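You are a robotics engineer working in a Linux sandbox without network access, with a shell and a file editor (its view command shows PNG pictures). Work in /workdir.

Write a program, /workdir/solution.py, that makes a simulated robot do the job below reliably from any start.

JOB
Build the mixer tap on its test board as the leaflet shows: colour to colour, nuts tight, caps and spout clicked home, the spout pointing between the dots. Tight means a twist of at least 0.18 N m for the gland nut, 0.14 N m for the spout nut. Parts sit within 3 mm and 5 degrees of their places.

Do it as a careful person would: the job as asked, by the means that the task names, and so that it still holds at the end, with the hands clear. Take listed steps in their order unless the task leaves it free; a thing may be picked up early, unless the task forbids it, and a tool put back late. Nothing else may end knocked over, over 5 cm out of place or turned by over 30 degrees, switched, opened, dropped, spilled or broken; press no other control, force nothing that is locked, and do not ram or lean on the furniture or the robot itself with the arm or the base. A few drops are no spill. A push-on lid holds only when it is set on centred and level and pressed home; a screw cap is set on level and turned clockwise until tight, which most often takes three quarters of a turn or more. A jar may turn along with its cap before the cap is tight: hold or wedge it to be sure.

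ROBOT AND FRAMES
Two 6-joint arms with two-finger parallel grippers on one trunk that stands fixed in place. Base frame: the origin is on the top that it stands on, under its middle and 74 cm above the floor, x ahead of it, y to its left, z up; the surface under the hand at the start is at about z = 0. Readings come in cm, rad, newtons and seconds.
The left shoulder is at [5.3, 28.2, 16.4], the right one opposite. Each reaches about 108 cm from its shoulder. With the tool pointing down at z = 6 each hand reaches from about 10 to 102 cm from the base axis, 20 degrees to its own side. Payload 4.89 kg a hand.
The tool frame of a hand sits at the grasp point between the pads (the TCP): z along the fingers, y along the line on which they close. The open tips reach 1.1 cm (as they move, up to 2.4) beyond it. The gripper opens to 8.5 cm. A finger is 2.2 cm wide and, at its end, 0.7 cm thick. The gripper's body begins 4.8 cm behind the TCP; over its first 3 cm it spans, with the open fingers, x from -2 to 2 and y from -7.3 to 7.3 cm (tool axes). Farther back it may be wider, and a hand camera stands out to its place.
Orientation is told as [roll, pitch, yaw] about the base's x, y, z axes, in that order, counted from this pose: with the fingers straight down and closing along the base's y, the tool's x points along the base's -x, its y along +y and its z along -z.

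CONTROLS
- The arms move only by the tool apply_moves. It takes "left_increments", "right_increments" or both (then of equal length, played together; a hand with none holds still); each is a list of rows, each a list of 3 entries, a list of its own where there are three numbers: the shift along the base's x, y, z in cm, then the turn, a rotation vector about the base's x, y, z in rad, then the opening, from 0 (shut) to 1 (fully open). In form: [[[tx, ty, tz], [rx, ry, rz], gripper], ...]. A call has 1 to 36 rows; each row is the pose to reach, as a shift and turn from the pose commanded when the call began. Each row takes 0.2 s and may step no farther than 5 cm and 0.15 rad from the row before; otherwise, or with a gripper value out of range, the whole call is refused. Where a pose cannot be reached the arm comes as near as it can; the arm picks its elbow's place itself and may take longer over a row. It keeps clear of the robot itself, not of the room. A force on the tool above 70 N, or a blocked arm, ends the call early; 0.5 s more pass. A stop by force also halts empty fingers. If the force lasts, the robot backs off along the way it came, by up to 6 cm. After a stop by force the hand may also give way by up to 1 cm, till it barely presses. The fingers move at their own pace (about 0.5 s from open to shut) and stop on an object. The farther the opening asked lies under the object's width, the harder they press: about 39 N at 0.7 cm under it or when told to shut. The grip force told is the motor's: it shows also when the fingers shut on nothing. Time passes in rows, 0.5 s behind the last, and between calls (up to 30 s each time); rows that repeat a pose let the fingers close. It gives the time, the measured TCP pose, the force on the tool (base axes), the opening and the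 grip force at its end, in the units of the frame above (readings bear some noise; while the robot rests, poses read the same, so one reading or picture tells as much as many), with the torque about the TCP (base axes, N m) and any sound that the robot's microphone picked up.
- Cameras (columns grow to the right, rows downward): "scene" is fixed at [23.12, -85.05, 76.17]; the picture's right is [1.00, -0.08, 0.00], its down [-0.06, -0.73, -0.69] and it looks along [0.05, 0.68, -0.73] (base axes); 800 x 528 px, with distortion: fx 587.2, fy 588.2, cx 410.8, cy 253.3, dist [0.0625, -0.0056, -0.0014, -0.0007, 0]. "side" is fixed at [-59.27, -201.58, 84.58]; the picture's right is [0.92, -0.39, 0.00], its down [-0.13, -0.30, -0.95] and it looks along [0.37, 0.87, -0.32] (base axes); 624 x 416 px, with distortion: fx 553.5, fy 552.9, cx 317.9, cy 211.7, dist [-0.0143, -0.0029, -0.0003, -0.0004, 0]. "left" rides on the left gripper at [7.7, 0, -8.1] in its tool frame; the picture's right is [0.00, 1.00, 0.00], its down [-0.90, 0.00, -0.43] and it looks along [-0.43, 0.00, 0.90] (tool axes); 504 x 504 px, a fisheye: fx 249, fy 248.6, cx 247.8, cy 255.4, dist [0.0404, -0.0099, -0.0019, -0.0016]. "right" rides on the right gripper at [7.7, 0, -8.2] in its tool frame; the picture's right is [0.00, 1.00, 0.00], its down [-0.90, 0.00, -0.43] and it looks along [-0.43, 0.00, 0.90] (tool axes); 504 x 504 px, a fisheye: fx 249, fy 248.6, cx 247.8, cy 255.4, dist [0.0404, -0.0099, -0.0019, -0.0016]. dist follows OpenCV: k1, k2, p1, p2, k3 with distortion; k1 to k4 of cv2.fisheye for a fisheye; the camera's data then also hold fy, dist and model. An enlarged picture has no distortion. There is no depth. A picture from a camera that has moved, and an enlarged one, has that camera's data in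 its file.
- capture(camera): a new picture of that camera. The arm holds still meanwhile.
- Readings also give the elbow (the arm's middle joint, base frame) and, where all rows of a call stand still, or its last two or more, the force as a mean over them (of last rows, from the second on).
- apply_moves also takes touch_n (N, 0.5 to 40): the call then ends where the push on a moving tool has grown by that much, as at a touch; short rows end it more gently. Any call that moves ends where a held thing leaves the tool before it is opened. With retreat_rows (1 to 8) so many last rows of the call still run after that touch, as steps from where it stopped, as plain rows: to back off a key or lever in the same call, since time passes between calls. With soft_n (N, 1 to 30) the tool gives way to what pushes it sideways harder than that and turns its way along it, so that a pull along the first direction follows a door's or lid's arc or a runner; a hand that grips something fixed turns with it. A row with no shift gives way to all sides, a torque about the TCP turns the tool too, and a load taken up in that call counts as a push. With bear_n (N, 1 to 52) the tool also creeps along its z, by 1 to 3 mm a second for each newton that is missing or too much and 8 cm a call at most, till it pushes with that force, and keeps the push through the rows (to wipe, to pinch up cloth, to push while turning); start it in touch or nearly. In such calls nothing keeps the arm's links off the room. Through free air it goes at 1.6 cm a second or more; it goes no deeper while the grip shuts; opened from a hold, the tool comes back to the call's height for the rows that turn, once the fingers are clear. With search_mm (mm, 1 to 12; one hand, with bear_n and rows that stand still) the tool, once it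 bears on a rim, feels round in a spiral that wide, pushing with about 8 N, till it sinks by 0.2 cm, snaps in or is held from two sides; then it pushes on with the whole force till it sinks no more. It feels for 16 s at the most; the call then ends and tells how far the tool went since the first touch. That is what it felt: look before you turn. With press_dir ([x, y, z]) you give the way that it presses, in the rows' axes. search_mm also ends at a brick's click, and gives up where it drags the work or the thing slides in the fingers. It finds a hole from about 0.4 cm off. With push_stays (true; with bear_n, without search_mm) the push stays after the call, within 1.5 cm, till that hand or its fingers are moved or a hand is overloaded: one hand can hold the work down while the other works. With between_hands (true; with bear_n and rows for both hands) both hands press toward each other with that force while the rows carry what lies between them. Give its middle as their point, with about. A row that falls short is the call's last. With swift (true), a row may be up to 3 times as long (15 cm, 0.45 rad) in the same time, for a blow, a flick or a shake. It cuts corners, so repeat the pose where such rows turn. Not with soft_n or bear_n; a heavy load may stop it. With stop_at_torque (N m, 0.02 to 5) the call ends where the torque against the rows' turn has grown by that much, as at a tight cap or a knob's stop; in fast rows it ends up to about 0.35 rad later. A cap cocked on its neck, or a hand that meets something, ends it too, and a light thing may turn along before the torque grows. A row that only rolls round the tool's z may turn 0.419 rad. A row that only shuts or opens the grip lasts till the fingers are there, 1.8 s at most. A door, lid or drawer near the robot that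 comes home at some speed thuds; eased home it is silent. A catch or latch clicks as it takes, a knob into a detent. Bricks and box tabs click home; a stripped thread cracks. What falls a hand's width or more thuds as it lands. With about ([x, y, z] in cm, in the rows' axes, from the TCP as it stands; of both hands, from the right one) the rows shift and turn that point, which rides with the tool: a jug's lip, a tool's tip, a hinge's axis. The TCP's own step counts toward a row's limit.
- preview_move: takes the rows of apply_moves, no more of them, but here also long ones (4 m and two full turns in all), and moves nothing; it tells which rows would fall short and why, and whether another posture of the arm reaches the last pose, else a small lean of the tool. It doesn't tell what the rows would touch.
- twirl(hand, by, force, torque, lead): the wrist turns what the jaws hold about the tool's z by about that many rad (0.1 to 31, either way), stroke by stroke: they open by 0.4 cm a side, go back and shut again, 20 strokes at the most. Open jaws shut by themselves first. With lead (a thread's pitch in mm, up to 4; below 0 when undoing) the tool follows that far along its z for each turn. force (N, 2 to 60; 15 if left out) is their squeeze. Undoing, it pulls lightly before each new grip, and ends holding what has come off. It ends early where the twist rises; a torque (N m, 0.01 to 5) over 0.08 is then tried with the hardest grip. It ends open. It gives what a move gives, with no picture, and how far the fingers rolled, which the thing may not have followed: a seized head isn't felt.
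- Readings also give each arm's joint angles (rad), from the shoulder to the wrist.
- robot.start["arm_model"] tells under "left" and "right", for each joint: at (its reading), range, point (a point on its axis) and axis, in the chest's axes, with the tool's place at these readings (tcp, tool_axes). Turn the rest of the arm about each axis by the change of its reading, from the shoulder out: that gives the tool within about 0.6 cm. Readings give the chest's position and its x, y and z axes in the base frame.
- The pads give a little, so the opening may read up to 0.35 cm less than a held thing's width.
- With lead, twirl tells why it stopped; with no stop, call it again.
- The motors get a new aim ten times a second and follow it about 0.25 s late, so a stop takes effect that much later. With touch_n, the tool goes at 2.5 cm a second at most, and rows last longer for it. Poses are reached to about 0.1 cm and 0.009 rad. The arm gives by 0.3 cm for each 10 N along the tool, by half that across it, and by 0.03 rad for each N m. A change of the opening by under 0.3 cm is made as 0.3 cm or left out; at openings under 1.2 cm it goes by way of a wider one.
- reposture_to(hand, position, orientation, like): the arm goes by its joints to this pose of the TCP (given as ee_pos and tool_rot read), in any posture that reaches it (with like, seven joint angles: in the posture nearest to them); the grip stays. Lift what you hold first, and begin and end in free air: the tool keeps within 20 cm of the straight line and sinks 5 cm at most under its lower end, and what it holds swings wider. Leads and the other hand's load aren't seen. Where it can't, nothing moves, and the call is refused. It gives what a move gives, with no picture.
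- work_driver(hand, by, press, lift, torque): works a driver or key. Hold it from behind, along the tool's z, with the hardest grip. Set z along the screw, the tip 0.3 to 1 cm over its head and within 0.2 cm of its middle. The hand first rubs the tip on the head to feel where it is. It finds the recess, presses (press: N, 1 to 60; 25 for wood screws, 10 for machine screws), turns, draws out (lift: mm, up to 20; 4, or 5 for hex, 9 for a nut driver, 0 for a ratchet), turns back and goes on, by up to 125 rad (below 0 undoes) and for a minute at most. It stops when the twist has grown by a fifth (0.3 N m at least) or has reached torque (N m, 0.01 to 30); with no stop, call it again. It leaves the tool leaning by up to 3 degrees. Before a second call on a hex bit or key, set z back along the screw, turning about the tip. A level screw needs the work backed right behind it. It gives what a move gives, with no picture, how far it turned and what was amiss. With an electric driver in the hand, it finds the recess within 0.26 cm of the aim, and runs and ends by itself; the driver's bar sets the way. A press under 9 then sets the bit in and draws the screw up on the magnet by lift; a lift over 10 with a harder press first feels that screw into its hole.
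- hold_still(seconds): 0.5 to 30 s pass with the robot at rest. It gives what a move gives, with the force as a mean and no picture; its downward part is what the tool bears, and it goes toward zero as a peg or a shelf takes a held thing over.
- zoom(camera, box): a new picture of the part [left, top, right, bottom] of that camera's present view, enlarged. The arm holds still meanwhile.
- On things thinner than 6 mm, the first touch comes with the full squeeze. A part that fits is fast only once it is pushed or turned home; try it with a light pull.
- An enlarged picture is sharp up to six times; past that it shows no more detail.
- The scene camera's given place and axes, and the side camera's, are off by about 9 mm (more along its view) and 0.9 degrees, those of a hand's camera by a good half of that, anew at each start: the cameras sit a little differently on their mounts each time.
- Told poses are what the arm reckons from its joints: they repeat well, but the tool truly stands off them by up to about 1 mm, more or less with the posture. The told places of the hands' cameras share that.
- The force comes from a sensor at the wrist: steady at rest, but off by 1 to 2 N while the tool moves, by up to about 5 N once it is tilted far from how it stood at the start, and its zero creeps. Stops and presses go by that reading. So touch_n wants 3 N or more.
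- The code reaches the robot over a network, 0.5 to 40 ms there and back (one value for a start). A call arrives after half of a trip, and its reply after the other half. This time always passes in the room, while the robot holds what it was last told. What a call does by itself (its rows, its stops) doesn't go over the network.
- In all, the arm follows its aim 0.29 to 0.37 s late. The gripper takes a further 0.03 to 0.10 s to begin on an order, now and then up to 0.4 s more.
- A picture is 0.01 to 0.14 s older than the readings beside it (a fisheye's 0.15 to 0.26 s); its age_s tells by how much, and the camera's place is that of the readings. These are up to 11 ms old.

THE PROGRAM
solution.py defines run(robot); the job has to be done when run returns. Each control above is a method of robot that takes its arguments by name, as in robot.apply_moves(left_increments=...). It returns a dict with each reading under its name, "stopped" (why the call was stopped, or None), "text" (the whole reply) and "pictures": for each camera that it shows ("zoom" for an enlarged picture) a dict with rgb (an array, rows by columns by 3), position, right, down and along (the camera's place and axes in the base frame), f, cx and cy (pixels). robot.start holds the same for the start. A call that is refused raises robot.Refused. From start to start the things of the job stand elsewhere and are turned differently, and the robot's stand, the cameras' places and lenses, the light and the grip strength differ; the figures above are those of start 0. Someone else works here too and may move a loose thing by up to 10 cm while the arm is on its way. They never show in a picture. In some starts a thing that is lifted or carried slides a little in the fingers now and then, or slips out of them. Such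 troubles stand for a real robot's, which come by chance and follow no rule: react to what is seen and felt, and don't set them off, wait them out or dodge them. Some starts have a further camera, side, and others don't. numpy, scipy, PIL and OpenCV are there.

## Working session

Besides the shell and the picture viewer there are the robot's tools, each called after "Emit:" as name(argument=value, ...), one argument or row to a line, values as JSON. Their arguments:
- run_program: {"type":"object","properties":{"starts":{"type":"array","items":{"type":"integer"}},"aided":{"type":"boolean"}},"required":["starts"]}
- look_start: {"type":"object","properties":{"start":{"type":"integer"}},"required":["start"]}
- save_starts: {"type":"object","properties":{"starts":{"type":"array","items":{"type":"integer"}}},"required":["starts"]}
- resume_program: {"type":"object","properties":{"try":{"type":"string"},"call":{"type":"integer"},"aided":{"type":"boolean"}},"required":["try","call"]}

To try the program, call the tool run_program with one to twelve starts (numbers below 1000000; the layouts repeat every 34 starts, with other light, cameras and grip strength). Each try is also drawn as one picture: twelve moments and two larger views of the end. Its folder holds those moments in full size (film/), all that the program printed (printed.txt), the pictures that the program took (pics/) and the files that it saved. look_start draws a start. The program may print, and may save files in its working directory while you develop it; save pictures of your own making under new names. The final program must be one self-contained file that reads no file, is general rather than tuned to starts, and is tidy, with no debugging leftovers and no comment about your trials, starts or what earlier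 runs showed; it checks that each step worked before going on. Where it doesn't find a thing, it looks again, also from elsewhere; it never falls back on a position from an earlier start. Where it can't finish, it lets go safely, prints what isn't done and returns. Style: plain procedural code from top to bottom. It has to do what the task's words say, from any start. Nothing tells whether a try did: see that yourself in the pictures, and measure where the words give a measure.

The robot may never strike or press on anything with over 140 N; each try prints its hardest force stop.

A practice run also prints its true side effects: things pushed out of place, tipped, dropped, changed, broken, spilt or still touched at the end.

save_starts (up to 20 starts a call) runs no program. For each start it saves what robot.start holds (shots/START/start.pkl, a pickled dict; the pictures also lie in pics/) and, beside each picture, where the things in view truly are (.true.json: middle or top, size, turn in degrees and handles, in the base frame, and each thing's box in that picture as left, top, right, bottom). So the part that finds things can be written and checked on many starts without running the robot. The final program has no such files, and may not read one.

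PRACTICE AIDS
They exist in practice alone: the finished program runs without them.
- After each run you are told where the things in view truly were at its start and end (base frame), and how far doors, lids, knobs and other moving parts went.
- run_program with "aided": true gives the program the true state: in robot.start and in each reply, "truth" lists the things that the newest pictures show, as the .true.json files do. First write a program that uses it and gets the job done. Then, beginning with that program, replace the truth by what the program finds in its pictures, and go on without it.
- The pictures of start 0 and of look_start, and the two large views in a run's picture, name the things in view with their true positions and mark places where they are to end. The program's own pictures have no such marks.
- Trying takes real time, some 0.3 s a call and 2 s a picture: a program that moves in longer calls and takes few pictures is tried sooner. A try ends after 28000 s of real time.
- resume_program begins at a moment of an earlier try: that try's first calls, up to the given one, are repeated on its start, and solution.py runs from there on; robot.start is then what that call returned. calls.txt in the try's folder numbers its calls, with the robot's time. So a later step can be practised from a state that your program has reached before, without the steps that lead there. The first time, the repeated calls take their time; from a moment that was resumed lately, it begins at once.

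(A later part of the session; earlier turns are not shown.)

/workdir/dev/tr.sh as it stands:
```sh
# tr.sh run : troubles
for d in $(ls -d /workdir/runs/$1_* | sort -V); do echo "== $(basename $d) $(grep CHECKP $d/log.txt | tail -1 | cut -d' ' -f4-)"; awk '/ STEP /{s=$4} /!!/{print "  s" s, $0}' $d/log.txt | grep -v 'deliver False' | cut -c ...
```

Emit:
run_program(
  starts=[132,87,75,60,92,59,61,62,63,65,66,67],
)

```text
start 132: the program ran to its end; ended at 2583 s after 1226 calls; force stops 0; side effects: none; picture: runs/061_start132/film.png
truly, at the start (base frame, cm): mixer body middle [2.8, 22.4, 3.1], turned -114.0 degrees; wall rose middle [34.0, -23.2, 0.8], turned 130.0 degrees; union seal middle [25.8, -50.4, 0.4], turned 106.0 degrees; red cartridge middle [17.7, -60.9, 3.5], turned -28.0 degrees; valve cover middle [27.2, -11.2, 1.0], turned -9.0 degrees; cross lever middle [25.3, -33.8, 0.9], turned 69.0 degrees; wall rose middle [-9.2, -54.9, 0.8], turned -66.0 degrees; union seal middle [26.8, -70.0, 0.4], turned 137.0 degrees; blue cartridge middle [35.6, -16.0, 3.5], turned -16.0 degrees; valve cover middle [32.1, 10.7, 1.0], turned 177.0 degrees; cross lever middle [36.0, -62.5, 0.9], turned -116.0 degrees; spout bush middle [10.0, -59.2, 1.6], turned -173.0 degrees; spout ring middle [3.6, -26.2, 0.4], turned -14.0 degrees; gland nut middle [12.1, 1.1, 0.7], turned -119.0 degrees; red index cap middle [20.3, -1.4, 0.6], turned -85.0 degrees; gland nut middle [20.5, 6.6, 0.7], turned -107.0 degrees
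truly, at the end (base frame, cm): mixer body middle [16.5, -20.0, 6.7], turned -91.0 degrees; wall rose middle [16.5, -12.5, 2.6], turned 115.0 degrees; union seal middle [16.5, -27.5, 5.4], turned 164.0 degrees; red cartridge middle [16.6, -12.5, 10.5], turned 68.0 degrees; valve cover middle [16.5, -12.5, 10.5], turned -23.0 degrees; cross lever middle [16.4, -27.6, 12.4], turned 90.0 degrees; wall rose middle [16.5, -27.5, 2.6], turned -44.0 degrees; blue cartridge middle [16.4, -27.5, 10.5], turned -32.0 degrees; valve cover middle [16.5, -27.5, 10.5], turned -112.0 degrees; cross lever middle [16.6, -12.6, 12.4], turned -90.0 degrees; spout ring middle [16.5, -20.0, 10.2], turned -139.0 degrees; gland nut middle [16.4, -27.5, 9.9], turned 4.0 degrees; red index cap middle [16.6, -12.5, 14.0], turned -70.0 degrees; gland nut middle [16.6, -12.5, 9.9], turned -121.0 degrees; blue index cap middle [16.4, -27.5, 14.0], turned -156.0 degrees; spout nut middle [16.5, -20.0, 10.2], turned 151.0 degrees
The tap is built.

start 87: the program ran to its end; ended at 2347 s after 1238 calls; force stops 0; side effects: none; picture: runs/061_start87/film.png
truly, at the start (base frame, cm): mixer body middle [36.1, 38.4, 3.1], turned -177.0 degrees; wall rose middle [19.3, -21.9, 0.8], turned -161.0 degrees; union seal middle [15.7, -34.9, 0.4], turned -10.0 degrees; red cartridge middle [36.1, -44.4, 3.5], turned -175.0 degrees; valve cover middle [5.5, 21.9, 1.0], turned -116.0 degrees; cross lever middle [-3.8, -10.3, 0.9], turned -162.0 degrees; wall rose middle [6.8, -28.8, 0.8], turned 112.0 degrees; union seal middle [27.8, -32.7, 0.4], turned 133.0 degrees; blue cartridge middle [34.2, -15.6, 3.5], turned -5.0 degrees; valve cover middle [24.4, 21.9, 1.0],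 turned -73.0 degrees; cross lever middle [10.9, -6.7, 0.9], turned -39.0 degrees; spout bush middle [39.5, -18.7, 1.6], turned 9.0 degrees; spout ring middle [34.1, -29.2, 0.4], turned -175.0 degrees; gland nut middle [15.3, 23.7, 0.7], turned -62.0 degrees; red index cap middle [35.8, 15.2, 0.6], turned -62.0 degrees; gland nut middle [25.8, 29.5, 0.7], turned -120.0 degrees
truly, at the end (base frame, cm): mixer body middle [21.5, 0.0, 6.7], turned -90.0 degrees; wall rose middle [21.5, 7.5, 2.6], turned -132.0 degrees; red cartridge middle [21.5, 7.6, 10.5], turned -85.0 degrees; valve cover middle [21.5, -7.5, 10.5], turned -151.0 degrees; cross lever middle [21.6, 7.6, 12.4], turned -90.0 degrees; wall rose middle [21.5, -7.6, 2.6], turned 141.0 degrees; blue cartridge middle [21.4, -7.4, 10.5], turned 69.0 degrees; valve cover middle [21.6, 7.6, 10.5], turned -58.0 degrees; cross lever middle [21.5, -7.4, 12.4], turned -89.0 degrees; spout bush middle [21.5, 0.0, 9.0], turned 8.0 degrees; spout ring middle [21.5, 0.0, 10.2], turned 174.0 degrees; gland nut middle [21.4, -7.5, 9.9], turned -73.0 degrees; red index cap middle [21.5, 7.6, 14.0], turned -47.0 degrees; gland nut middle [21.5, 7.5, 9.9], turned 139.0 degrees; blue index cap middle [21.4, -7.4, 14.1], turned 170.0 degrees; spout nut middle [21.5, 0.0, 10.2], turned 32.0 degrees
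The tap is built.

start 75: the program ran to its end; ended at 1896 s after 963 calls; force stops 1, the hardest at 70 N; side effects: none; picture: runs/061_start75/film.png
truly, at the start (base frame, cm): mixer body middle [52.5, 26.2, 3.1], turned -172.0 degrees; wall rose middle [20.4, -46.9, 0.8], turned 148.0 degrees; union seal middle [26.9, -26.9, 0.4], turned -70.0 degrees; red cartridge middle [44.9, -20.1, 3.5], turned 179.0 degrees; valve cover middle [23.2, 19.0, 1.0], turned 153.0 degrees; cross lever middle [37.6, 7.1, 0.9], turned -52.0 degrees; wall rose middle [54.1, -33.6, 0.8], turned 74.0 degrees; union seal middle [45.5, -26.9, 0.4], turned -43.0 degrees; blue cartridge middle [33.3, -25.5, 3.5], turned -1.0 degrees; valve cover middle [51.2, 47.2, 1.0], turned -94.0 degrees; cross lever middle [7.6, -20.7, 0.9], turned 42.0 degrees; spout bush middle [35.8, -56.7, 1.6], turned -110.0 degrees; spout ring middle [38.3, -21.9, 0.4], turned -176.0 degrees; gland nut middle [38.1, 16.8, 0.7], turned 100.0 degrees; red index cap middle [33.8, 24.0, 0.6], turned -126.0 degrees; gland nut middle [30.7, 14.5, 0.7], turned -74.0 degrees
truly, at the end (base frame, cm): mixer body middle [31.5, -5.0, 6.7], turned -90.0 degrees; wall rose middle [31.5, -12.5, 2.6], turned -125.0 degrees; union seal middle [31.5, -12.6, 5.4], turned -98.0 degrees; red cartridge middle [31.6, 2.5, 10.5], turned -152.0 degrees; valve cover middle [31.6, 2.4, 10.5], turned 155.0 degrees; cross lever middle [31.4, -12.5, 12.4], turned -90.0 degrees; wall rose middle [31.5, 2.5, 2.6], turned 90.0 degrees; union seal middle [31.5, 2.5, 5.4], turned -26.0 degrees; blue cartridge middle [31.5, -12.5, 10.5], turned 14.0 degrees; valve cover middle [31.5, -12.5, 10.5], turned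 -153.0 degrees; cross lever middle [31.6, 2.5, 12.4], turned 89.0 degrees; spout bush middle [31.6, -5.0, 9.0], turned -22.0 degrees; spout ring middle [31.6, -5.1, 10.2], turned -151.0 degrees; gland nut middle [31.6, 2.5, 9.9], turned 125.0 degrees; red index cap middle [31.6, 2.5, 14.0], turned -155.0 degrees; gland nut middle [31.4, -12.5, 9.9], turned -118.0 degrees
The tap is built.

start 60: the program ran to its end; ended at 2309 s after 1162 calls; force stops 0; side effects: none; picture: runs/061_start60/film.png
truly, at the start (base frame, cm): mixer body middle [38.2, 6.5, 3.1], turned -95.0 degrees; wall rose middle [6.6, -13.9, 0.8], turned 171.0 degrees; union seal middle [30.0, -41.6, 0.4], turned -112.0 degrees; red cartridge middle [11.3, -24.4, 3.5], turned -55.0 degrees; valve cover middle [29.7, 0.8, 1.0], turned 31.0 degrees; cross lever middle [21.8, -57.8, 0.9], turned 18.0 degrees; wall rose middle [22.0, -46.9, 0.8], turned -83.0 degrees; union seal middle [35.9, -36.1, 0.4], turned -21.0 degrees; blue cartridge middle [36.9, -46.9, 3.5], turned -165.0 degrees; valve cover middle [37.2, -14.3, 1.0], turned 22.0 degrees; cross lever middle [10.6, -30.9, 0.9], turned -2.0 degrees; spout bush middle [22.0, -32.2, 1.6], turned -22.0 degrees; spout ring middle [40.0, -24.3, 0.4], turned 84.0 degrees; gland nut middle [12.3, 12.9, 0.7], turned -109.0 degrees; red index cap middle [31.3, 16.1, 0.6], turned -93.0 degrees; gland nut middle [26.3, 14.4, 0.7], turned -82.0 degrees
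truly, at the end (base frame, cm): mixer body middle [21.5, -10.0, 6.7], turned -90.0 degrees; wall rose middle [21.5, -2.5, 2.6], turned 170.0 degrees; union seal middle [21.5, -17.5, 5.4], turned -74.0 degrees; red cartridge middle [21.5, -2.5, 10.5], turned -24.0 degrees; valve cover middle [21.6, -17.5, 10.5], turned 168.0 degrees; cross lever middle [21.4, -2.5, 12.4], turned 90.0 degrees; wall rose middle [21.5, -17.5, 2.6], turned -11.0 degrees; union seal middle [21.5, -2.5, 5.4], turned -20.0 degrees; blue cartridge middle [21.6, -17.5, 10.5], turned -104.0 degrees; valve cover middle [21.4, -2.5, 10.5], turned 8.0 degrees; cross lever middle [21.5, -17.4, 12.4], turned -90.0 degrees; spout bush middle [21.6, -10.0, 9.0], turned -6.0 degrees; spout ring middle [21.5, -10.0, 10.2], turned 76.0 degrees; gland nut middle [21.6, -17.5, 9.9], turned 171.0 degrees; red index cap middle [21.4, -2.5, 14.1], turned -92.0 degrees; gland nut middle [21.4, -2.5, 9.9], turned -63.0 degrees
The tap is built.

start 92: the program ran to its end; ended at 1810 s after 937 calls; force stops 0; side effects: none; picture: runs/061_start92/film.png
truly, at the start (base frame, cm): mixer body middle [27.3, 45.6, 3.1], turned 87.0 degrees; wall rose middle [49.1, 0.9, 0.8], turned -180.0 degrees; union seal middle [18.9, -4.1, 0.4], turned 122.0 degrees; red cartridge middle [23.0, -26.0, 3.5], turned 119.0 degrees; valve cover middle [8.3, 14.9, 1.0], turned -146.0 degrees; cross lever middle [19.0, 11.0, 0.9], turned 41.0 degrees; wall rose middle [34.8, -33.0, 0.8], turned -73.0 degrees; union seal middle [40.3, -19.9, 0.4], turned -170.0 degrees; blue cartridge middle [42.3, 2.2, 3.5], turned -168.0 degrees; valve cover middle [57.7, 34.2, 1.0], turned 108.0 degrees; cross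 lever middle [13.1, -8.1, 0.9], turned -80.0 degrees; spout bush middle [43.8, -11.0, 1.6], turned -149.0 degrees; spout ring middle [55.1, -28.7, 0.4], turned 36.0 degrees; gland nut middle [38.4, 20.3, 0.7], turned -94.0 degrees; red index cap middle [41.4, 37.8, 0.6], turned -61.0 degrees; gland nut middle [33.7, 34.9, 0.7], turned -82.0 degrees
truly, at the end (base frame, cm): mixer body middle [31.5, 10.0, 6.7], turned -91.0 degrees; wall rose middle [31.5, 2.5, 2.6], turned -180.0 degrees; union seal middle [31.5, 2.5, 5.4], turned 161.0 degrees; red cartridge middle [31.6, 17.4, 10.5], turned 163.0 degrees; valve cover middle [31.4, 2.5, 10.5], turned -131.0 degrees; cross lever middle [31.6, 17.4, 12.4], turned -90.0 degrees; wall rose middle [31.5, 17.5, 2.6], turned -42.0 degrees; union seal middle [31.5, 17.4, 5.4], turned -143.0 degrees; blue cartridge middle [31.5, 2.5, 10.5], turned -169.0 degrees; valve cover middle [31.6, 17.4, 10.5], turned 94.0 degrees; cross lever middle [31.5, 2.4, 12.4], turned 90.0 degrees; spout bush middle [31.5, 10.0, 9.0], turned -134.0 degrees; spout ring middle [31.5, 10.0, 10.2], turned 47.0 degrees; gland nut middle [31.4, 2.5, 9.9], turned 24.0 degrees; red index cap middle [31.6, 17.4, 14.0], turned -91.0 degrees; gland nut middle [31.6, 17.5, 9.9], turned -114.0 degrees
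The tap is built.

start 59: the program ran to its end; ended at 2227 s after 1167 calls; force stops 0; side effects: none; picture: runs/061_start59/film.png
truly, at the start (base frame, cm): mixer body middle [16.9, 8.9, 3.1], turned -53.0 degrees; wall rose middle [53.9, -34.7, 0.8], turned -47.0 degrees; union seal middle [22.2, -11.7, 0.4], turned 61.0 degrees; red cartridge middle [27.1, -34.9, 3.5], turned 85.0 degrees; valve cover middle [19.4, 31.8, 1.0], turned 70.0 degrees; cross lever middle [21.5, -20.7, 0.9], turned 81.0 degrees; wall rose middle [38.1, -43.9, 0.8], turned 145.0 degrees; union seal middle [32.5, -23.3, 0.4], turned -83.0 degrees; blue cartridge middle [39.1, 18.0, 3.5], turned 44.0 degrees; valve cover middle [43.7, 10.1, 1.0], turned -38.0 degrees; cross lever middle [44.6, -19.9, 0.9], turned 22.0 degrees; spout bush middle [34.5, -29.8, 1.6], turned 138.0 degrees; spout ring middle [45.0, -6.2, 0.4], turned -84.0 degrees; gland nut middle [27.8, 25.5, 0.7], turned -65.0 degrees; red index cap middle [53.6, 19.8, 0.6], turned -122.0 degrees; gland nut middle [36.4, 28.4, 0.7], turned 138.0 degrees
truly, at the end (base frame, cm): mixer body middle [31.5, 5.1, 6.7], turned -90.0 degrees; wall rose middle [31.5, 12.5, 2.6], turned 12.0 degrees; union seal middle [31.5, -2.5, 5.4], turned 122.0 degrees; red cartridge middle [31.6, 12.5, 10.5], turned 128.0 degrees; valve cover middle [31.4, -2.4, 10.5], turned 21.0 degrees; cross lever middle [31.5, 12.5, 12.4], turned 88.0 degrees; wall rose middle [31.6, -2.5, 2.6], turned 160.0 degrees; union seal middle [31.5, 12.5, 5.4], turned -54.0 degrees; blue cartridge middle [31.5, -2.4, 10.5], turned 14.0 degrees; valve cover middle [31.5, 12.5, 10.5], turned -23.0 degrees; cross lever middle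 [31.5, -2.4, 12.4], turned -81.0 degrees; spout bush middle [31.5, 5.0, 9.0], turned 77.0 degrees; spout ring middle [31.5, 5.1, 10.2], turned -149.0 degrees; gland nut middle [31.5, -2.4, 9.9], turned -75.0 degrees; red index cap middle [31.6, 12.5, 14.0], turned -122.0 degrees; gland nut middle [31.5, 12.6, 9.9], turned 92.0 degrees
The tap is built.

start 61: the program ran to its end; ended at 1898 s after 1017 calls; force stops 0; side effects: none; picture: runs/061_start61/film.png
truly, at the start (base frame, cm): mixer body middle [29.4, 59.8, 3.1], turned -99.0 degrees; wall rose middle [22.6, 18.3, 0.8], turned 66.0 degrees; union seal middle [32.6, -9.4, 0.4], turned -22.0 degrees; red cartridge middle [39.3, 13.5, 3.5], turned -151.0 degrees; valve cover middle [22.4, 43.9, 1.0], turned 154.0 degrees; cross lever middle [59.6, -23.3, 0.9], turned 54.0 degrees; wall rose middle [14.4, -13.1, 0.8], turned -70.0 degrees; union seal middle [38.6, -5.9, 0.4], turned -109.0 degrees; blue cartridge middle [15.8, -30.9, 3.5], turned 155.0 degrees; valve cover middle [48.6, 28.7, 1.0], turned 120.0 degrees; cross lever middle [51.0, -3.7, 0.9], turned 96.0 degrees; spout bush middle [15.3, 7.8, 1.6], turned 124.0 degrees; spout ring middle [38.1, 0.5, 0.4], turned -70.0 degrees; gland nut middle [41.7, 23.6, 0.7], turned -96.0 degrees; red index cap middle [36.2, 35.0, 0.6], turned -125.0 degrees; gland nut middle [29.6, 41.7, 0.7], turned -103.0 degrees
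truly, at the end (base frame, cm): mixer body middle [31.5, 15.0, 6.7], turned -90.0 degrees; wall rose middle [31.5, 7.5, 2.6], turned 36.0 degrees; union seal middle [31.5, 22.5, 5.4], turned -36.0 degrees; red cartridge middle [31.5, 22.5, 10.5], turned -135.0 degrees; valve cover middle [31.5, 7.5, 10.5], turned 79.0 degrees; cross lever middle [31.5, 7.5, 12.4], turned 90.0 degrees; wall rose middle [31.5, 22.5, 2.6], turned 20.0 degrees; union seal middle [31.5, 7.5, 5.4], turned -81.0 degrees; blue cartridge middle [31.5, 7.5, 10.5], turned -145.0 degrees; valve cover middle [31.4, 22.5, 10.5], turned 75.0 degrees; cross lever middle [31.5, 22.5, 12.4], turned -90.0 degrees; spout bush middle [31.5, 14.9, 9.0], turned 117.0 degrees; spout ring middle [31.5, 15.0, 10.2], turned 121.0 degrees; gland nut middle [31.4, 22.5, 9.9], turned -87.0 degrees; red index cap middle [31.5, 22.5, 14.0], turned -84.0 degrees; gland nut middle [31.5, 7.5, 9.9], turned -146.0 degrees
The tap is built.

start 62: the program ran to its end; ended at 1840 s after 942 calls; force stops 0; side effects: none; picture: runs/061_start62/film.png
truly, at the start (base frame, cm): mixer body middle [7.0, 15.4, 3.1], turned -117.0 degrees; wall rose middle [37.2, -38.9, 0.8], turned -144.0 degrees; union seal middle [30.1, -38.6, 0.4], turned -1.0 degrees; red cartridge middle [27.6, -31.1, 3.5], turned 175.0 degrees; valve cover middle [30.8, 24.5, 1.0], turned -167.0 degrees; cross lever middle [60.4, -16.6, 0.9], turned 9.0 degrees; wall rose middle [12.2, 0.4, 0.8], turned 44.0 degrees; union seal middle [10.9, -16.6, 0.4], turned 26.0 degrees; blue cartridge middle [37.8, 6.0, 3.5], turned -78.0 degrees; valve cover middle [21.1, 12.5, 1.0], turned 70.0 degrees; cross lever middle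 [28.7, -14.3, 0.9], turned -27.0 degrees; spout bush middle [29.8, -21.2, 1.6], turned 79.0 degrees; spout ring middle [42.4, -19.6, 0.4], turned -117.0 degrees; gland nut middle [23.0, 24.7, 0.7], turned -110.0 degrees; red index cap middle [41.6, 18.0, 0.6], turned 31.0 degrees; gland nut middle [27.6, 31.6, 0.7], turned 84.0 degrees
truly, at the end (base frame, cm): mixer body middle [31.5, 5.0, 6.7], turned -90.0 degrees; wall rose middle [31.5, 12.5, 2.6], turned -144.0 degrees; union seal middle [31.6, -2.5, 5.4], turned -15.0 degrees; red cartridge middle [31.6, 12.5, 10.5], turned -141.0 degrees; valve cover middle [31.6, 12.4, 10.5], turned -168.0 degrees; cross lever middle [31.6, 12.4, 12.4], turned 90.0 degrees; wall rose middle [31.5, -2.5, 2.6], turned 151.0 degrees; union seal middle [31.5, 12.5, 5.4], turned 71.0 degrees; blue cartridge middle [31.5, -2.5, 10.5], turned -124.0 degrees; valve cover middle [31.5, -2.5, 10.5], turned 101.0 degrees; cross lever middle [31.5, -2.5, 12.4], turned 90.0 degrees; spout bush middle [31.5, 5.0, 9.0], turned 64.0 degrees; spout ring middle [31.5, 5.0, 10.2], turned -60.0 degrees; gland nut middle [31.4, -2.5, 9.9], turned -77.0 degrees; red index cap middle [31.6, 12.5, 14.0], turned -93.0 degrees; gland nut middle [31.6, 12.5, 9.9], turned 23.0 degrees
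The tap is built.

start 63: the program ran to its end; ended at 2186 s after 1182 calls; force stops 0; side effects: none; picture: runs/061_start63/film.png
truly, at the start (base frame, cm): mixer body middle [16.2, 23.4, 3.1], turned -24.0 degrees; wall rose middle [47.0, 6.7, 0.8], turned 14.0 degrees; union seal middle [22.4, -43.4, 0.4], turned 157.0 degrees; red cartridge middle [40.2, -13.0, 3.5], turned -156.0 degrees; valve cover middle [25.2, 55.0, 1.0], turned -81.0 degrees; cross lever middle [38.9, -5.4, 0.9], turned 127.0 degrees; wall rose middle [30.3, -43.6, 0.8], turned 35.0 degrees; union seal middle [50.8, -37.0, 0.4], turned 145.0 degrees; blue cartridge middle [44.8, -17.1, 3.5], turned -94.0 degrees; valve cover middle [42.9, 15.1, 1.0], turned 114.0 degrees; cross lever middle [38.3, -21.2, 0.9], turned -159.0 degrees; spout bush middle [38.8, 2.6, 1.6], turned 60.0 degrees; spout ring middle [30.5, -28.0, 0.4], turned -175.0 degrees; gland nut middle [34.1, 24.0, 0.7], turned 78.0 degrees; red index cap middle [42.4, 29.5, 0.6], turned -116.0 degrees; gland nut middle [25.8, 36.4, 0.7], turned -116.0 degrees
truly, at the end (base frame, cm): mixer body middle [31.5, 5.0, 6.7], turned -90.0 degrees; wall rose middle [31.5, 12.5, 2.6], turned 14.0 degrees; union seal middle [31.6, 12.5, 5.4], turned -113.0 degrees; red cartridge middle [31.5, 12.4, 10.5], turned -80.0 degrees; valve cover middle [31.5, -2.5, 10.5], turned 159.0 degrees; cross lever middle [31.5, -2.5, 12.4], turned -87.0 degrees; wall rose middle [31.6, -2.5, 2.6], turned 29.0 degrees; union seal middle [31.5, -2.5, 5.4], turned -160.0 degrees; blue cartridge middle [31.5, -2.5, 10.5], turned 29.0 degrees; valve cover middle [31.5, 12.4, 10.5], turned 114.0 degrees; cross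 lever middle [31.6, 12.4, 12.4], turned 90.0 degrees; spout bush middle [31.5, 5.0, 9.0], turned 105.0 degrees; spout ring middle [31.5, 5.0, 10.2], turned -127.0 degrees; gland nut middle [31.4, -2.5, 9.9], turned 68.0 degrees; red index cap middle [31.5, 12.4, 14.0], turned -145.0 degrees; gland nut middle [31.6, 12.5, 9.9], turned -144.0 degrees
The tap is built.

start 65: the program ran to its end; ended at 1744 s after 889 calls; force stops 0; side effects: none; picture: runs/061_start65/film.png
truly, at the start (base frame, cm): mixer body middle [51.3, 30.9, 3.1], turned -165.0 degrees; wall rose middle [19.6, -28.5, 0.8], turned -99.0 degrees; union seal middle [41.0, -48.4, 0.4], turned -152.0 degrees; red cartridge middle [20.0, -0.7, 3.5], turned 3.0 degrees; valve cover middle [13.5, 19.9, 1.0], turned -165.0 degrees; cross lever middle [38.9, -27.8, 0.9], turned -6.0 degrees; wall rose middle [53.9, -32.8, 0.8], turned 79.0 degrees; union seal middle [26.6, -31.3, 0.4], turned 51.0 degrees; blue cartridge middle [43.0, -1.8, 3.5], turned 5.0 degrees; valve cover middle [46.5, 4.8, 1.0], turned -138.0 degrees; cross lever middle [8.3, -15.8, 0.9], turned 77.0 degrees; spout bush middle [42.4, -12.6, 1.6], turned -3.0 degrees; spout ring middle [27.0, -24.7, 0.4], turned -16.0 degrees; gland nut middle [26.5, 13.6, 0.7], turned -20.0 degrees; red index cap middle [33.3, 19.6, 0.6], turned -54.0 degrees; gland nut middle [35.7, 25.8, 0.7], turned -119.0 degrees
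truly, at the end (base frame, cm): mixer body middle [31.5, -5.0, 6.7], turned -90.0 degrees; wall rose middle [31.5, -12.5, 2.6], turned -144.0 degrees; union seal middle [31.6, -12.5, 5.4], turned -91.0 degrees; red cartridge middle [31.6, 2.5, 10.5], turned -13.0 degrees; valve cover middle [31.5, 2.5, 10.5], turned 165.0 degrees; cross lever middle [31.5, 2.5, 12.4], turned 90.0 degrees; wall rose middle [31.5, 2.5, 2.6], turned 79.0 degrees; union seal middle [31.6, 2.5, 5.4], turned 98.0 degrees; blue cartridge middle [31.5, -12.5, 10.5], turned 4.0 degrees; valve cover middle [31.5, -12.5, 10.5], turned -138.0 degrees; cross lever middle [31.5, -12.5, 12.4], turned 90.0 degrees; spout bush middle [31.5, -5.0, 9.0], turned -3.0 degrees; spout ring middle [31.5, -5.0, 10.2], turned 12.0 degrees; gland nut middle [31.4, -12.5, 9.9], turned 55.0 degrees; red index cap middle [31.6, 2.5, 14.0], turned -68.0 degrees; gland nut middle [31.6, 2.5, 9.9], turned -147.0 degrees
The tap is built.

start 66: the program ran to its end; ended at 1901 s after 965 calls; force stops 0; side effects: none; picture: runs/061_start66/film.png
truly, at the start (base frame, cm): mixer body middle [41.6, 6.3, 3.1], turned -84.0 degrees; wall rose middle [51.4, -40.3, 0.8], turned 43.0 degrees; union seal middle [15.8, -28.2, 0.4], turned 107.0 degrees; red cartridge middle [40.7, -12.3, 3.5], turned -127.0 degrees; valve cover middle [36.0, 56.4, 1.0], turned -22.0 degrees; cross lever middle [22.2, 12.1, 0.9], turned -111.0 degrees; wall rose middle [5.1, -23.3, 0.8], turned 97.0 degrees; union seal middle [29.1, -37.5, 0.4], turned -80.0 degrees; blue cartridge middle [49.6, -6.7, 3.5], turned -66.0 degrees; valve cover middle [45.4, 34.1, 1.0], turned 92.0 degrees; cross lever middle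 [40.4, -29.3, 0.9], turned -46.0 degrees; spout bush middle [29.0, -24.4, 1.6], turned -43.0 degrees; spout ring middle [26.4, -44.4, 0.4], turned -89.0 degrees; gland nut middle [27.8, 22.1, 0.7], turned -116.0 degrees; red index cap middle [48.5, 24.4, 0.6], turned -15.0 degrees; gland nut middle [33.3, 31.1, 0.7], turned -117.0 degrees
truly, at the end (base frame, cm): mixer body middle [31.5, 5.0, 6.7], turned -91.0 degrees; wall rose middle [31.5, -2.5, 2.6], turned 62.0 degrees; red cartridge middle [31.6, 12.4, 10.5], turned -113.0 degrees; valve cover middle [31.4, -2.5, 10.5], turned 38.0 degrees; cross lever middle [31.4, -2.5, 12.4], turned 79.0 degrees; wall rose middle [31.5, 12.5, 2.6], turned 141.0 degrees; union seal middle [31.5, -2.5, 5.4], turned -67.0 degrees; blue cartridge middle [31.5, -2.5, 10.5], turned -82.0 degrees; valve cover middle [31.6, 12.4, 10.5], turned 31.0 degrees; cross lever middle [31.6, 12.5, 12.4], turned -90.0 degrees; spout bush middle [31.5, 5.0, 9.0], turned 1.0 degrees; spout ring middle [31.4, 5.0, 10.2], turned -31.0 degrees; gland nut middle [31.4, -2.5, 9.9], turned -112.0 degrees; red index cap middle [31.6, 12.4, 14.0], turned -27.0 degrees; gland nut middle [31.6, 12.5, 9.9], turned -160.0 degrees; blue index cap middle [31.5, -2.5, 14.0], turned -156.0 degrees
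The tap is built.

start 67: the program ran to its end; ended at 2053 s after 1065 calls; force stops 0; side effects: none; picture: runs/061_start67/film.png
truly, at the start (base frame, cm): mixer body middle [11.1, 23.0, 3.1], turned -93.0 degrees; wall rose middle [54.7, -27.8, 0.8], turned 41.0 degrees; union seal middle [45.5, -16.2, 0.4], turned -156.0 degrees; red cartridge middle [17.7, -30.8, 3.5], turned -44.0 degrees; valve cover middle [42.2, 14.1, 1.0], turned -48.0 degrees; cross lever middle [41.9, -7.0, 0.9], turned 115.0 degrees; wall rose middle [38.5, -27.8, 0.8], turned 167.0 degrees; union seal middle [35.2, -39.0, 0.4], turned -82.0 degrees; blue cartridge middle [23.4, 9.5, 3.5], turned -95.0 degrees; valve cover middle [37.6, 36.2, 1.0], turned -109.0 degrees; cross lever middle [24.2, -15.2, 0.9], turned -33.0 degrees; spout bush middle [41.7, 7.7, 1.6], turned 75.0 degrees; spout ring middle [38.8, 1.5, 0.4], turned -22.0 degrees; gland nut middle [23.9, 27.1, 0.7], turned -62.0 degrees; red index cap middle [33.4, 28.4, 0.6], turned -91.0 degrees; gland nut middle [46.8, 26.5, 0.7], turned -77.0 degrees
truly, at the end (base frame, cm): mixer body middle [31.5, 5.0, 6.7], turned -90.0 degrees; wall rose middle [31.4, -2.5, 2.6], turned 41.0 degrees; union seal middle [31.5, 12.5, 5.4], turned -140.0 degrees; red cartridge middle [31.5, 12.4, 10.5], turned 16.0 degrees; valve cover middle [31.6, -2.5, 10.5], turned -168.0 degrees; cross lever middle [31.6, -2.6, 12.4], turned 90.0 degrees; wall rose middle [31.5, 12.5, 2.6], turned -162.0 degrees; union seal middle [31.5, -2.6, 5.4], turned -66.0 degrees; blue cartridge middle [31.6, -2.6, 10.5], turned -125.0 degrees; valve cover middle [31.5, 12.5, 10.5], turned -109.0 degrees; cross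 lever middle [31.5, 12.4, 12.4], turned 90.0 degrees; spout bush middle [31.5, 5.0, 9.0], turned 59.0 degrees; spout ring middle [31.5, 5.0, 10.2], turned -47.0 degrees; gland nut middle [31.5, -2.5, 9.9], turned -105.0 degrees; red index cap middle [31.5, 12.4, 14.0], turned -91.0 degrees; gland nut middle [31.4, 12.5, 9.9], turned -121.0 degrees
The tap is built.
```

```bash
cd /workdir/dev; sh tr.sh 061 120 6; grep -c -e leant -e blocked ../runs/061*/log.txt | grep -v ':0'
```

```text
== 061_start59 end t=2212 real=3283 cpu=189
  s0 [157 p59] !! l apply [51.46 -23.16 6.70] F [0.20 0.20 -0.40] g 4.64 {'stopped': 'the held thing left the tool'}
  s4 [345 p91] !! pick False 0.70
  s9 [600 p129] !! l apply [35.54 -23.09 8.62] F [-0.50 -0.20 0.40] g 1.33 {'stopped': 'the held thing left the tool'}
  s14 [850 p172] !! r apply [44.26 -13.16 7.19] F [0.30 0.00 0.20] g 1.05 {'stopped': 'the held thing left the tool'}
  s15 [986 p195] !! l apply [31.25 -10.87 11.73] F [-1.20 0.80 -0.20] g 1.13 {'stopped': 'the held thing left the tool'}
== 061_start60 end t=2293 real=3576 cpu=270
  s3 [269 p73] !! still_held False ([0.00 0.00 2.52] d<-67.5 0.0 0.0>)
  s3 [325 p88] !! still_held False ([0.00 0.00 2.52] d<93.0 0.0 0.0>)
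  s10 [708 p145] !! l apply [39.17 -26.00 4.98] F [-1.70 -0.30 0.30] g 0.00 {'stopped': 'the held thing left the tool'}
  s11 [759 p157] !! pick False 0.02
  s18 [1098 p210] !! pick False 0.73
== 061_start61 end t=1884 real=3112 cpu=123
  s9 [531 p113] !! l apply [15.31 7.81 6.66] F [-0.80 0.40 -0.60] g 1.32 {'stopped': 'the held thing left the tool'}
  s10 [618 p126] !! l apply [38.22 1.70 9.55] F [-1.00 0.80 0.40] g 0.00 {'stopped': 'the held thing left the tool'}
  s14 [777 p157] !! r apply [59.59 -23.32 5.75] F [0.10 0.60 -0.50] g 1.11 {'stopped': 'the held thing left the tool'}
== 061_start62 end t=1824 real=2944 cpu=103
  s10 [602 p120] !! pick False 0.00
== 061_start63 end t=2170 real=3197 cpu=157
  s1 [181 p64] !! l apply [30.34 -43.54 4.54] F [-0.60 0.70 -0.50] g 4.68 {'stopped': 'the held thing left the tool'}
  s2 [241 p77] !! pick False 0.01
  s6 [623 p167] !! r apply [37.75 -7.83 12.41] F [-0.10 -0.10 -0.30] g 0.00 {'stopped': 'the held thing left the tool'}
== 061_start65 end t=1724 real=2764 cpu=91
== 061_start66 end t=1885 real=3087 cpu=158
  s4 [316 p83] !! pick False 0.72
  s13 [700 p144] !! pick False 0.02
== 061_start67 end t=2037 real=3548 cpu=149
  s18 [887 p169] !! set_on False
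  s18 [933 p170] !! set_on False
  s18 [973 p171] !! set_on False
  s18 [981 p171] !! l apply [36.08 49.47 18.08] F [0.10 0.80 -0.60] g 3.56 {'heard': 'thud'}
== 061_start75 end t=1877 real=2994 cpu=119
  s9 [598 p120] !! r apply [31.28 -5.07 12.98] F [0.50 -0.50 0.20] g 1.99 {'stopped': 'the force on the tool passed its 
  s12 [673 p136] !! pick False 0.01
== 061_start87 end t=2324 real=3766 cpu=243
  s9 [602 p118] !! l apply [21.24 0.23 13.01] F [-0.70 -0.40 3.40] g 0.99 {'stopped': 'the held thing left the tool'}
  s18 [1118 p250] !! set_on False
  s18 [1164 p251] !! set_on False
== 061_start92 end t=1795 real=2922 cpu=100
  s2 [215 p71] !! l apply [40.28 -19.90 2.56] F [0.60 0.50 0.00] g 2.24 {'stopped': 'the held thing left the tool'}
== 061_start132 end t=2566 real=3807 cpu=270
  s6 [662 p152] !! press_home False
  s6 [662 p152] !! secure False
  s6 [673 p155] !! press_home False
  s6 [673 p155] !! secure False
  s6 [693 p158] !! lift False
  s6 [693 p158] !! pick False 0.66
```

```bash
cd /workdir; ls; wc -l src/*.py; ls runs 2>/dev/null | tail -5; cat dev/st.sh; cat dev/mk.py
```

```text
dev
keep
pics
runs
shots
solution.py
src
start0
    76 src/a_head.py
   104 src/b_shapes.py
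   173 src/c_vision.py
   246 src/d_plan.py
   205 src/e_move.py
   116 src/f_find.py
   173 src/f_survey.py
   217 src/g_pick.py
   332 src/g_recover.py
   360 src/h_build.py
    14 src/i_run.py
  2016 total
061_start75
061_start87
061_start92
L056_start40
L056_start50
# st.sh run step [width] [lines]
awk -v s=$2 '/ STEP /{on=($4==s)} on' /workdir/runs/$(echo $1 | sed 's,/,_start,')*/log.txt | grep -v -e CHECKP -e "{'stopped': 'touch'" -e "{'stops so far'" -e measured_seat -e preview -e ' STEP ' -e ' True$' -e 'pick True'| cut -c1-${3:-150} | head -${4:-14}
# mk.py [run checkpoint] files...
import sys,glob,pickle,base64
a=sys.argv[1:]; state=''
if a and not a[0].endswith('.py'):
    d=(glob.glob(f'/workdir/runs/{a[0]}') or glob.glob(f'/workdir/runs/{a[0]}*'))[0]; n,b=pickle.load(open(d+'/log.pkl','rb'))['cp'][a[1]]
    state=f'STATE=({n},{base64.b64encode(b)!r})\n'; print('resume',d.split('/')[-1],n); a=a[2:]
s=''.join(open(f).read() for f in sorted(glob.glob('/workdir/src/*.py'))).rstrip()+'\n'
if a: s+=open('/workdir/dev/hook.py').read()+state+''.join(open('/workdir/dev/'+f).read() for f in a)
compile(s,'s','exec'); open('/workdir/solution.py','w').write(s)
```

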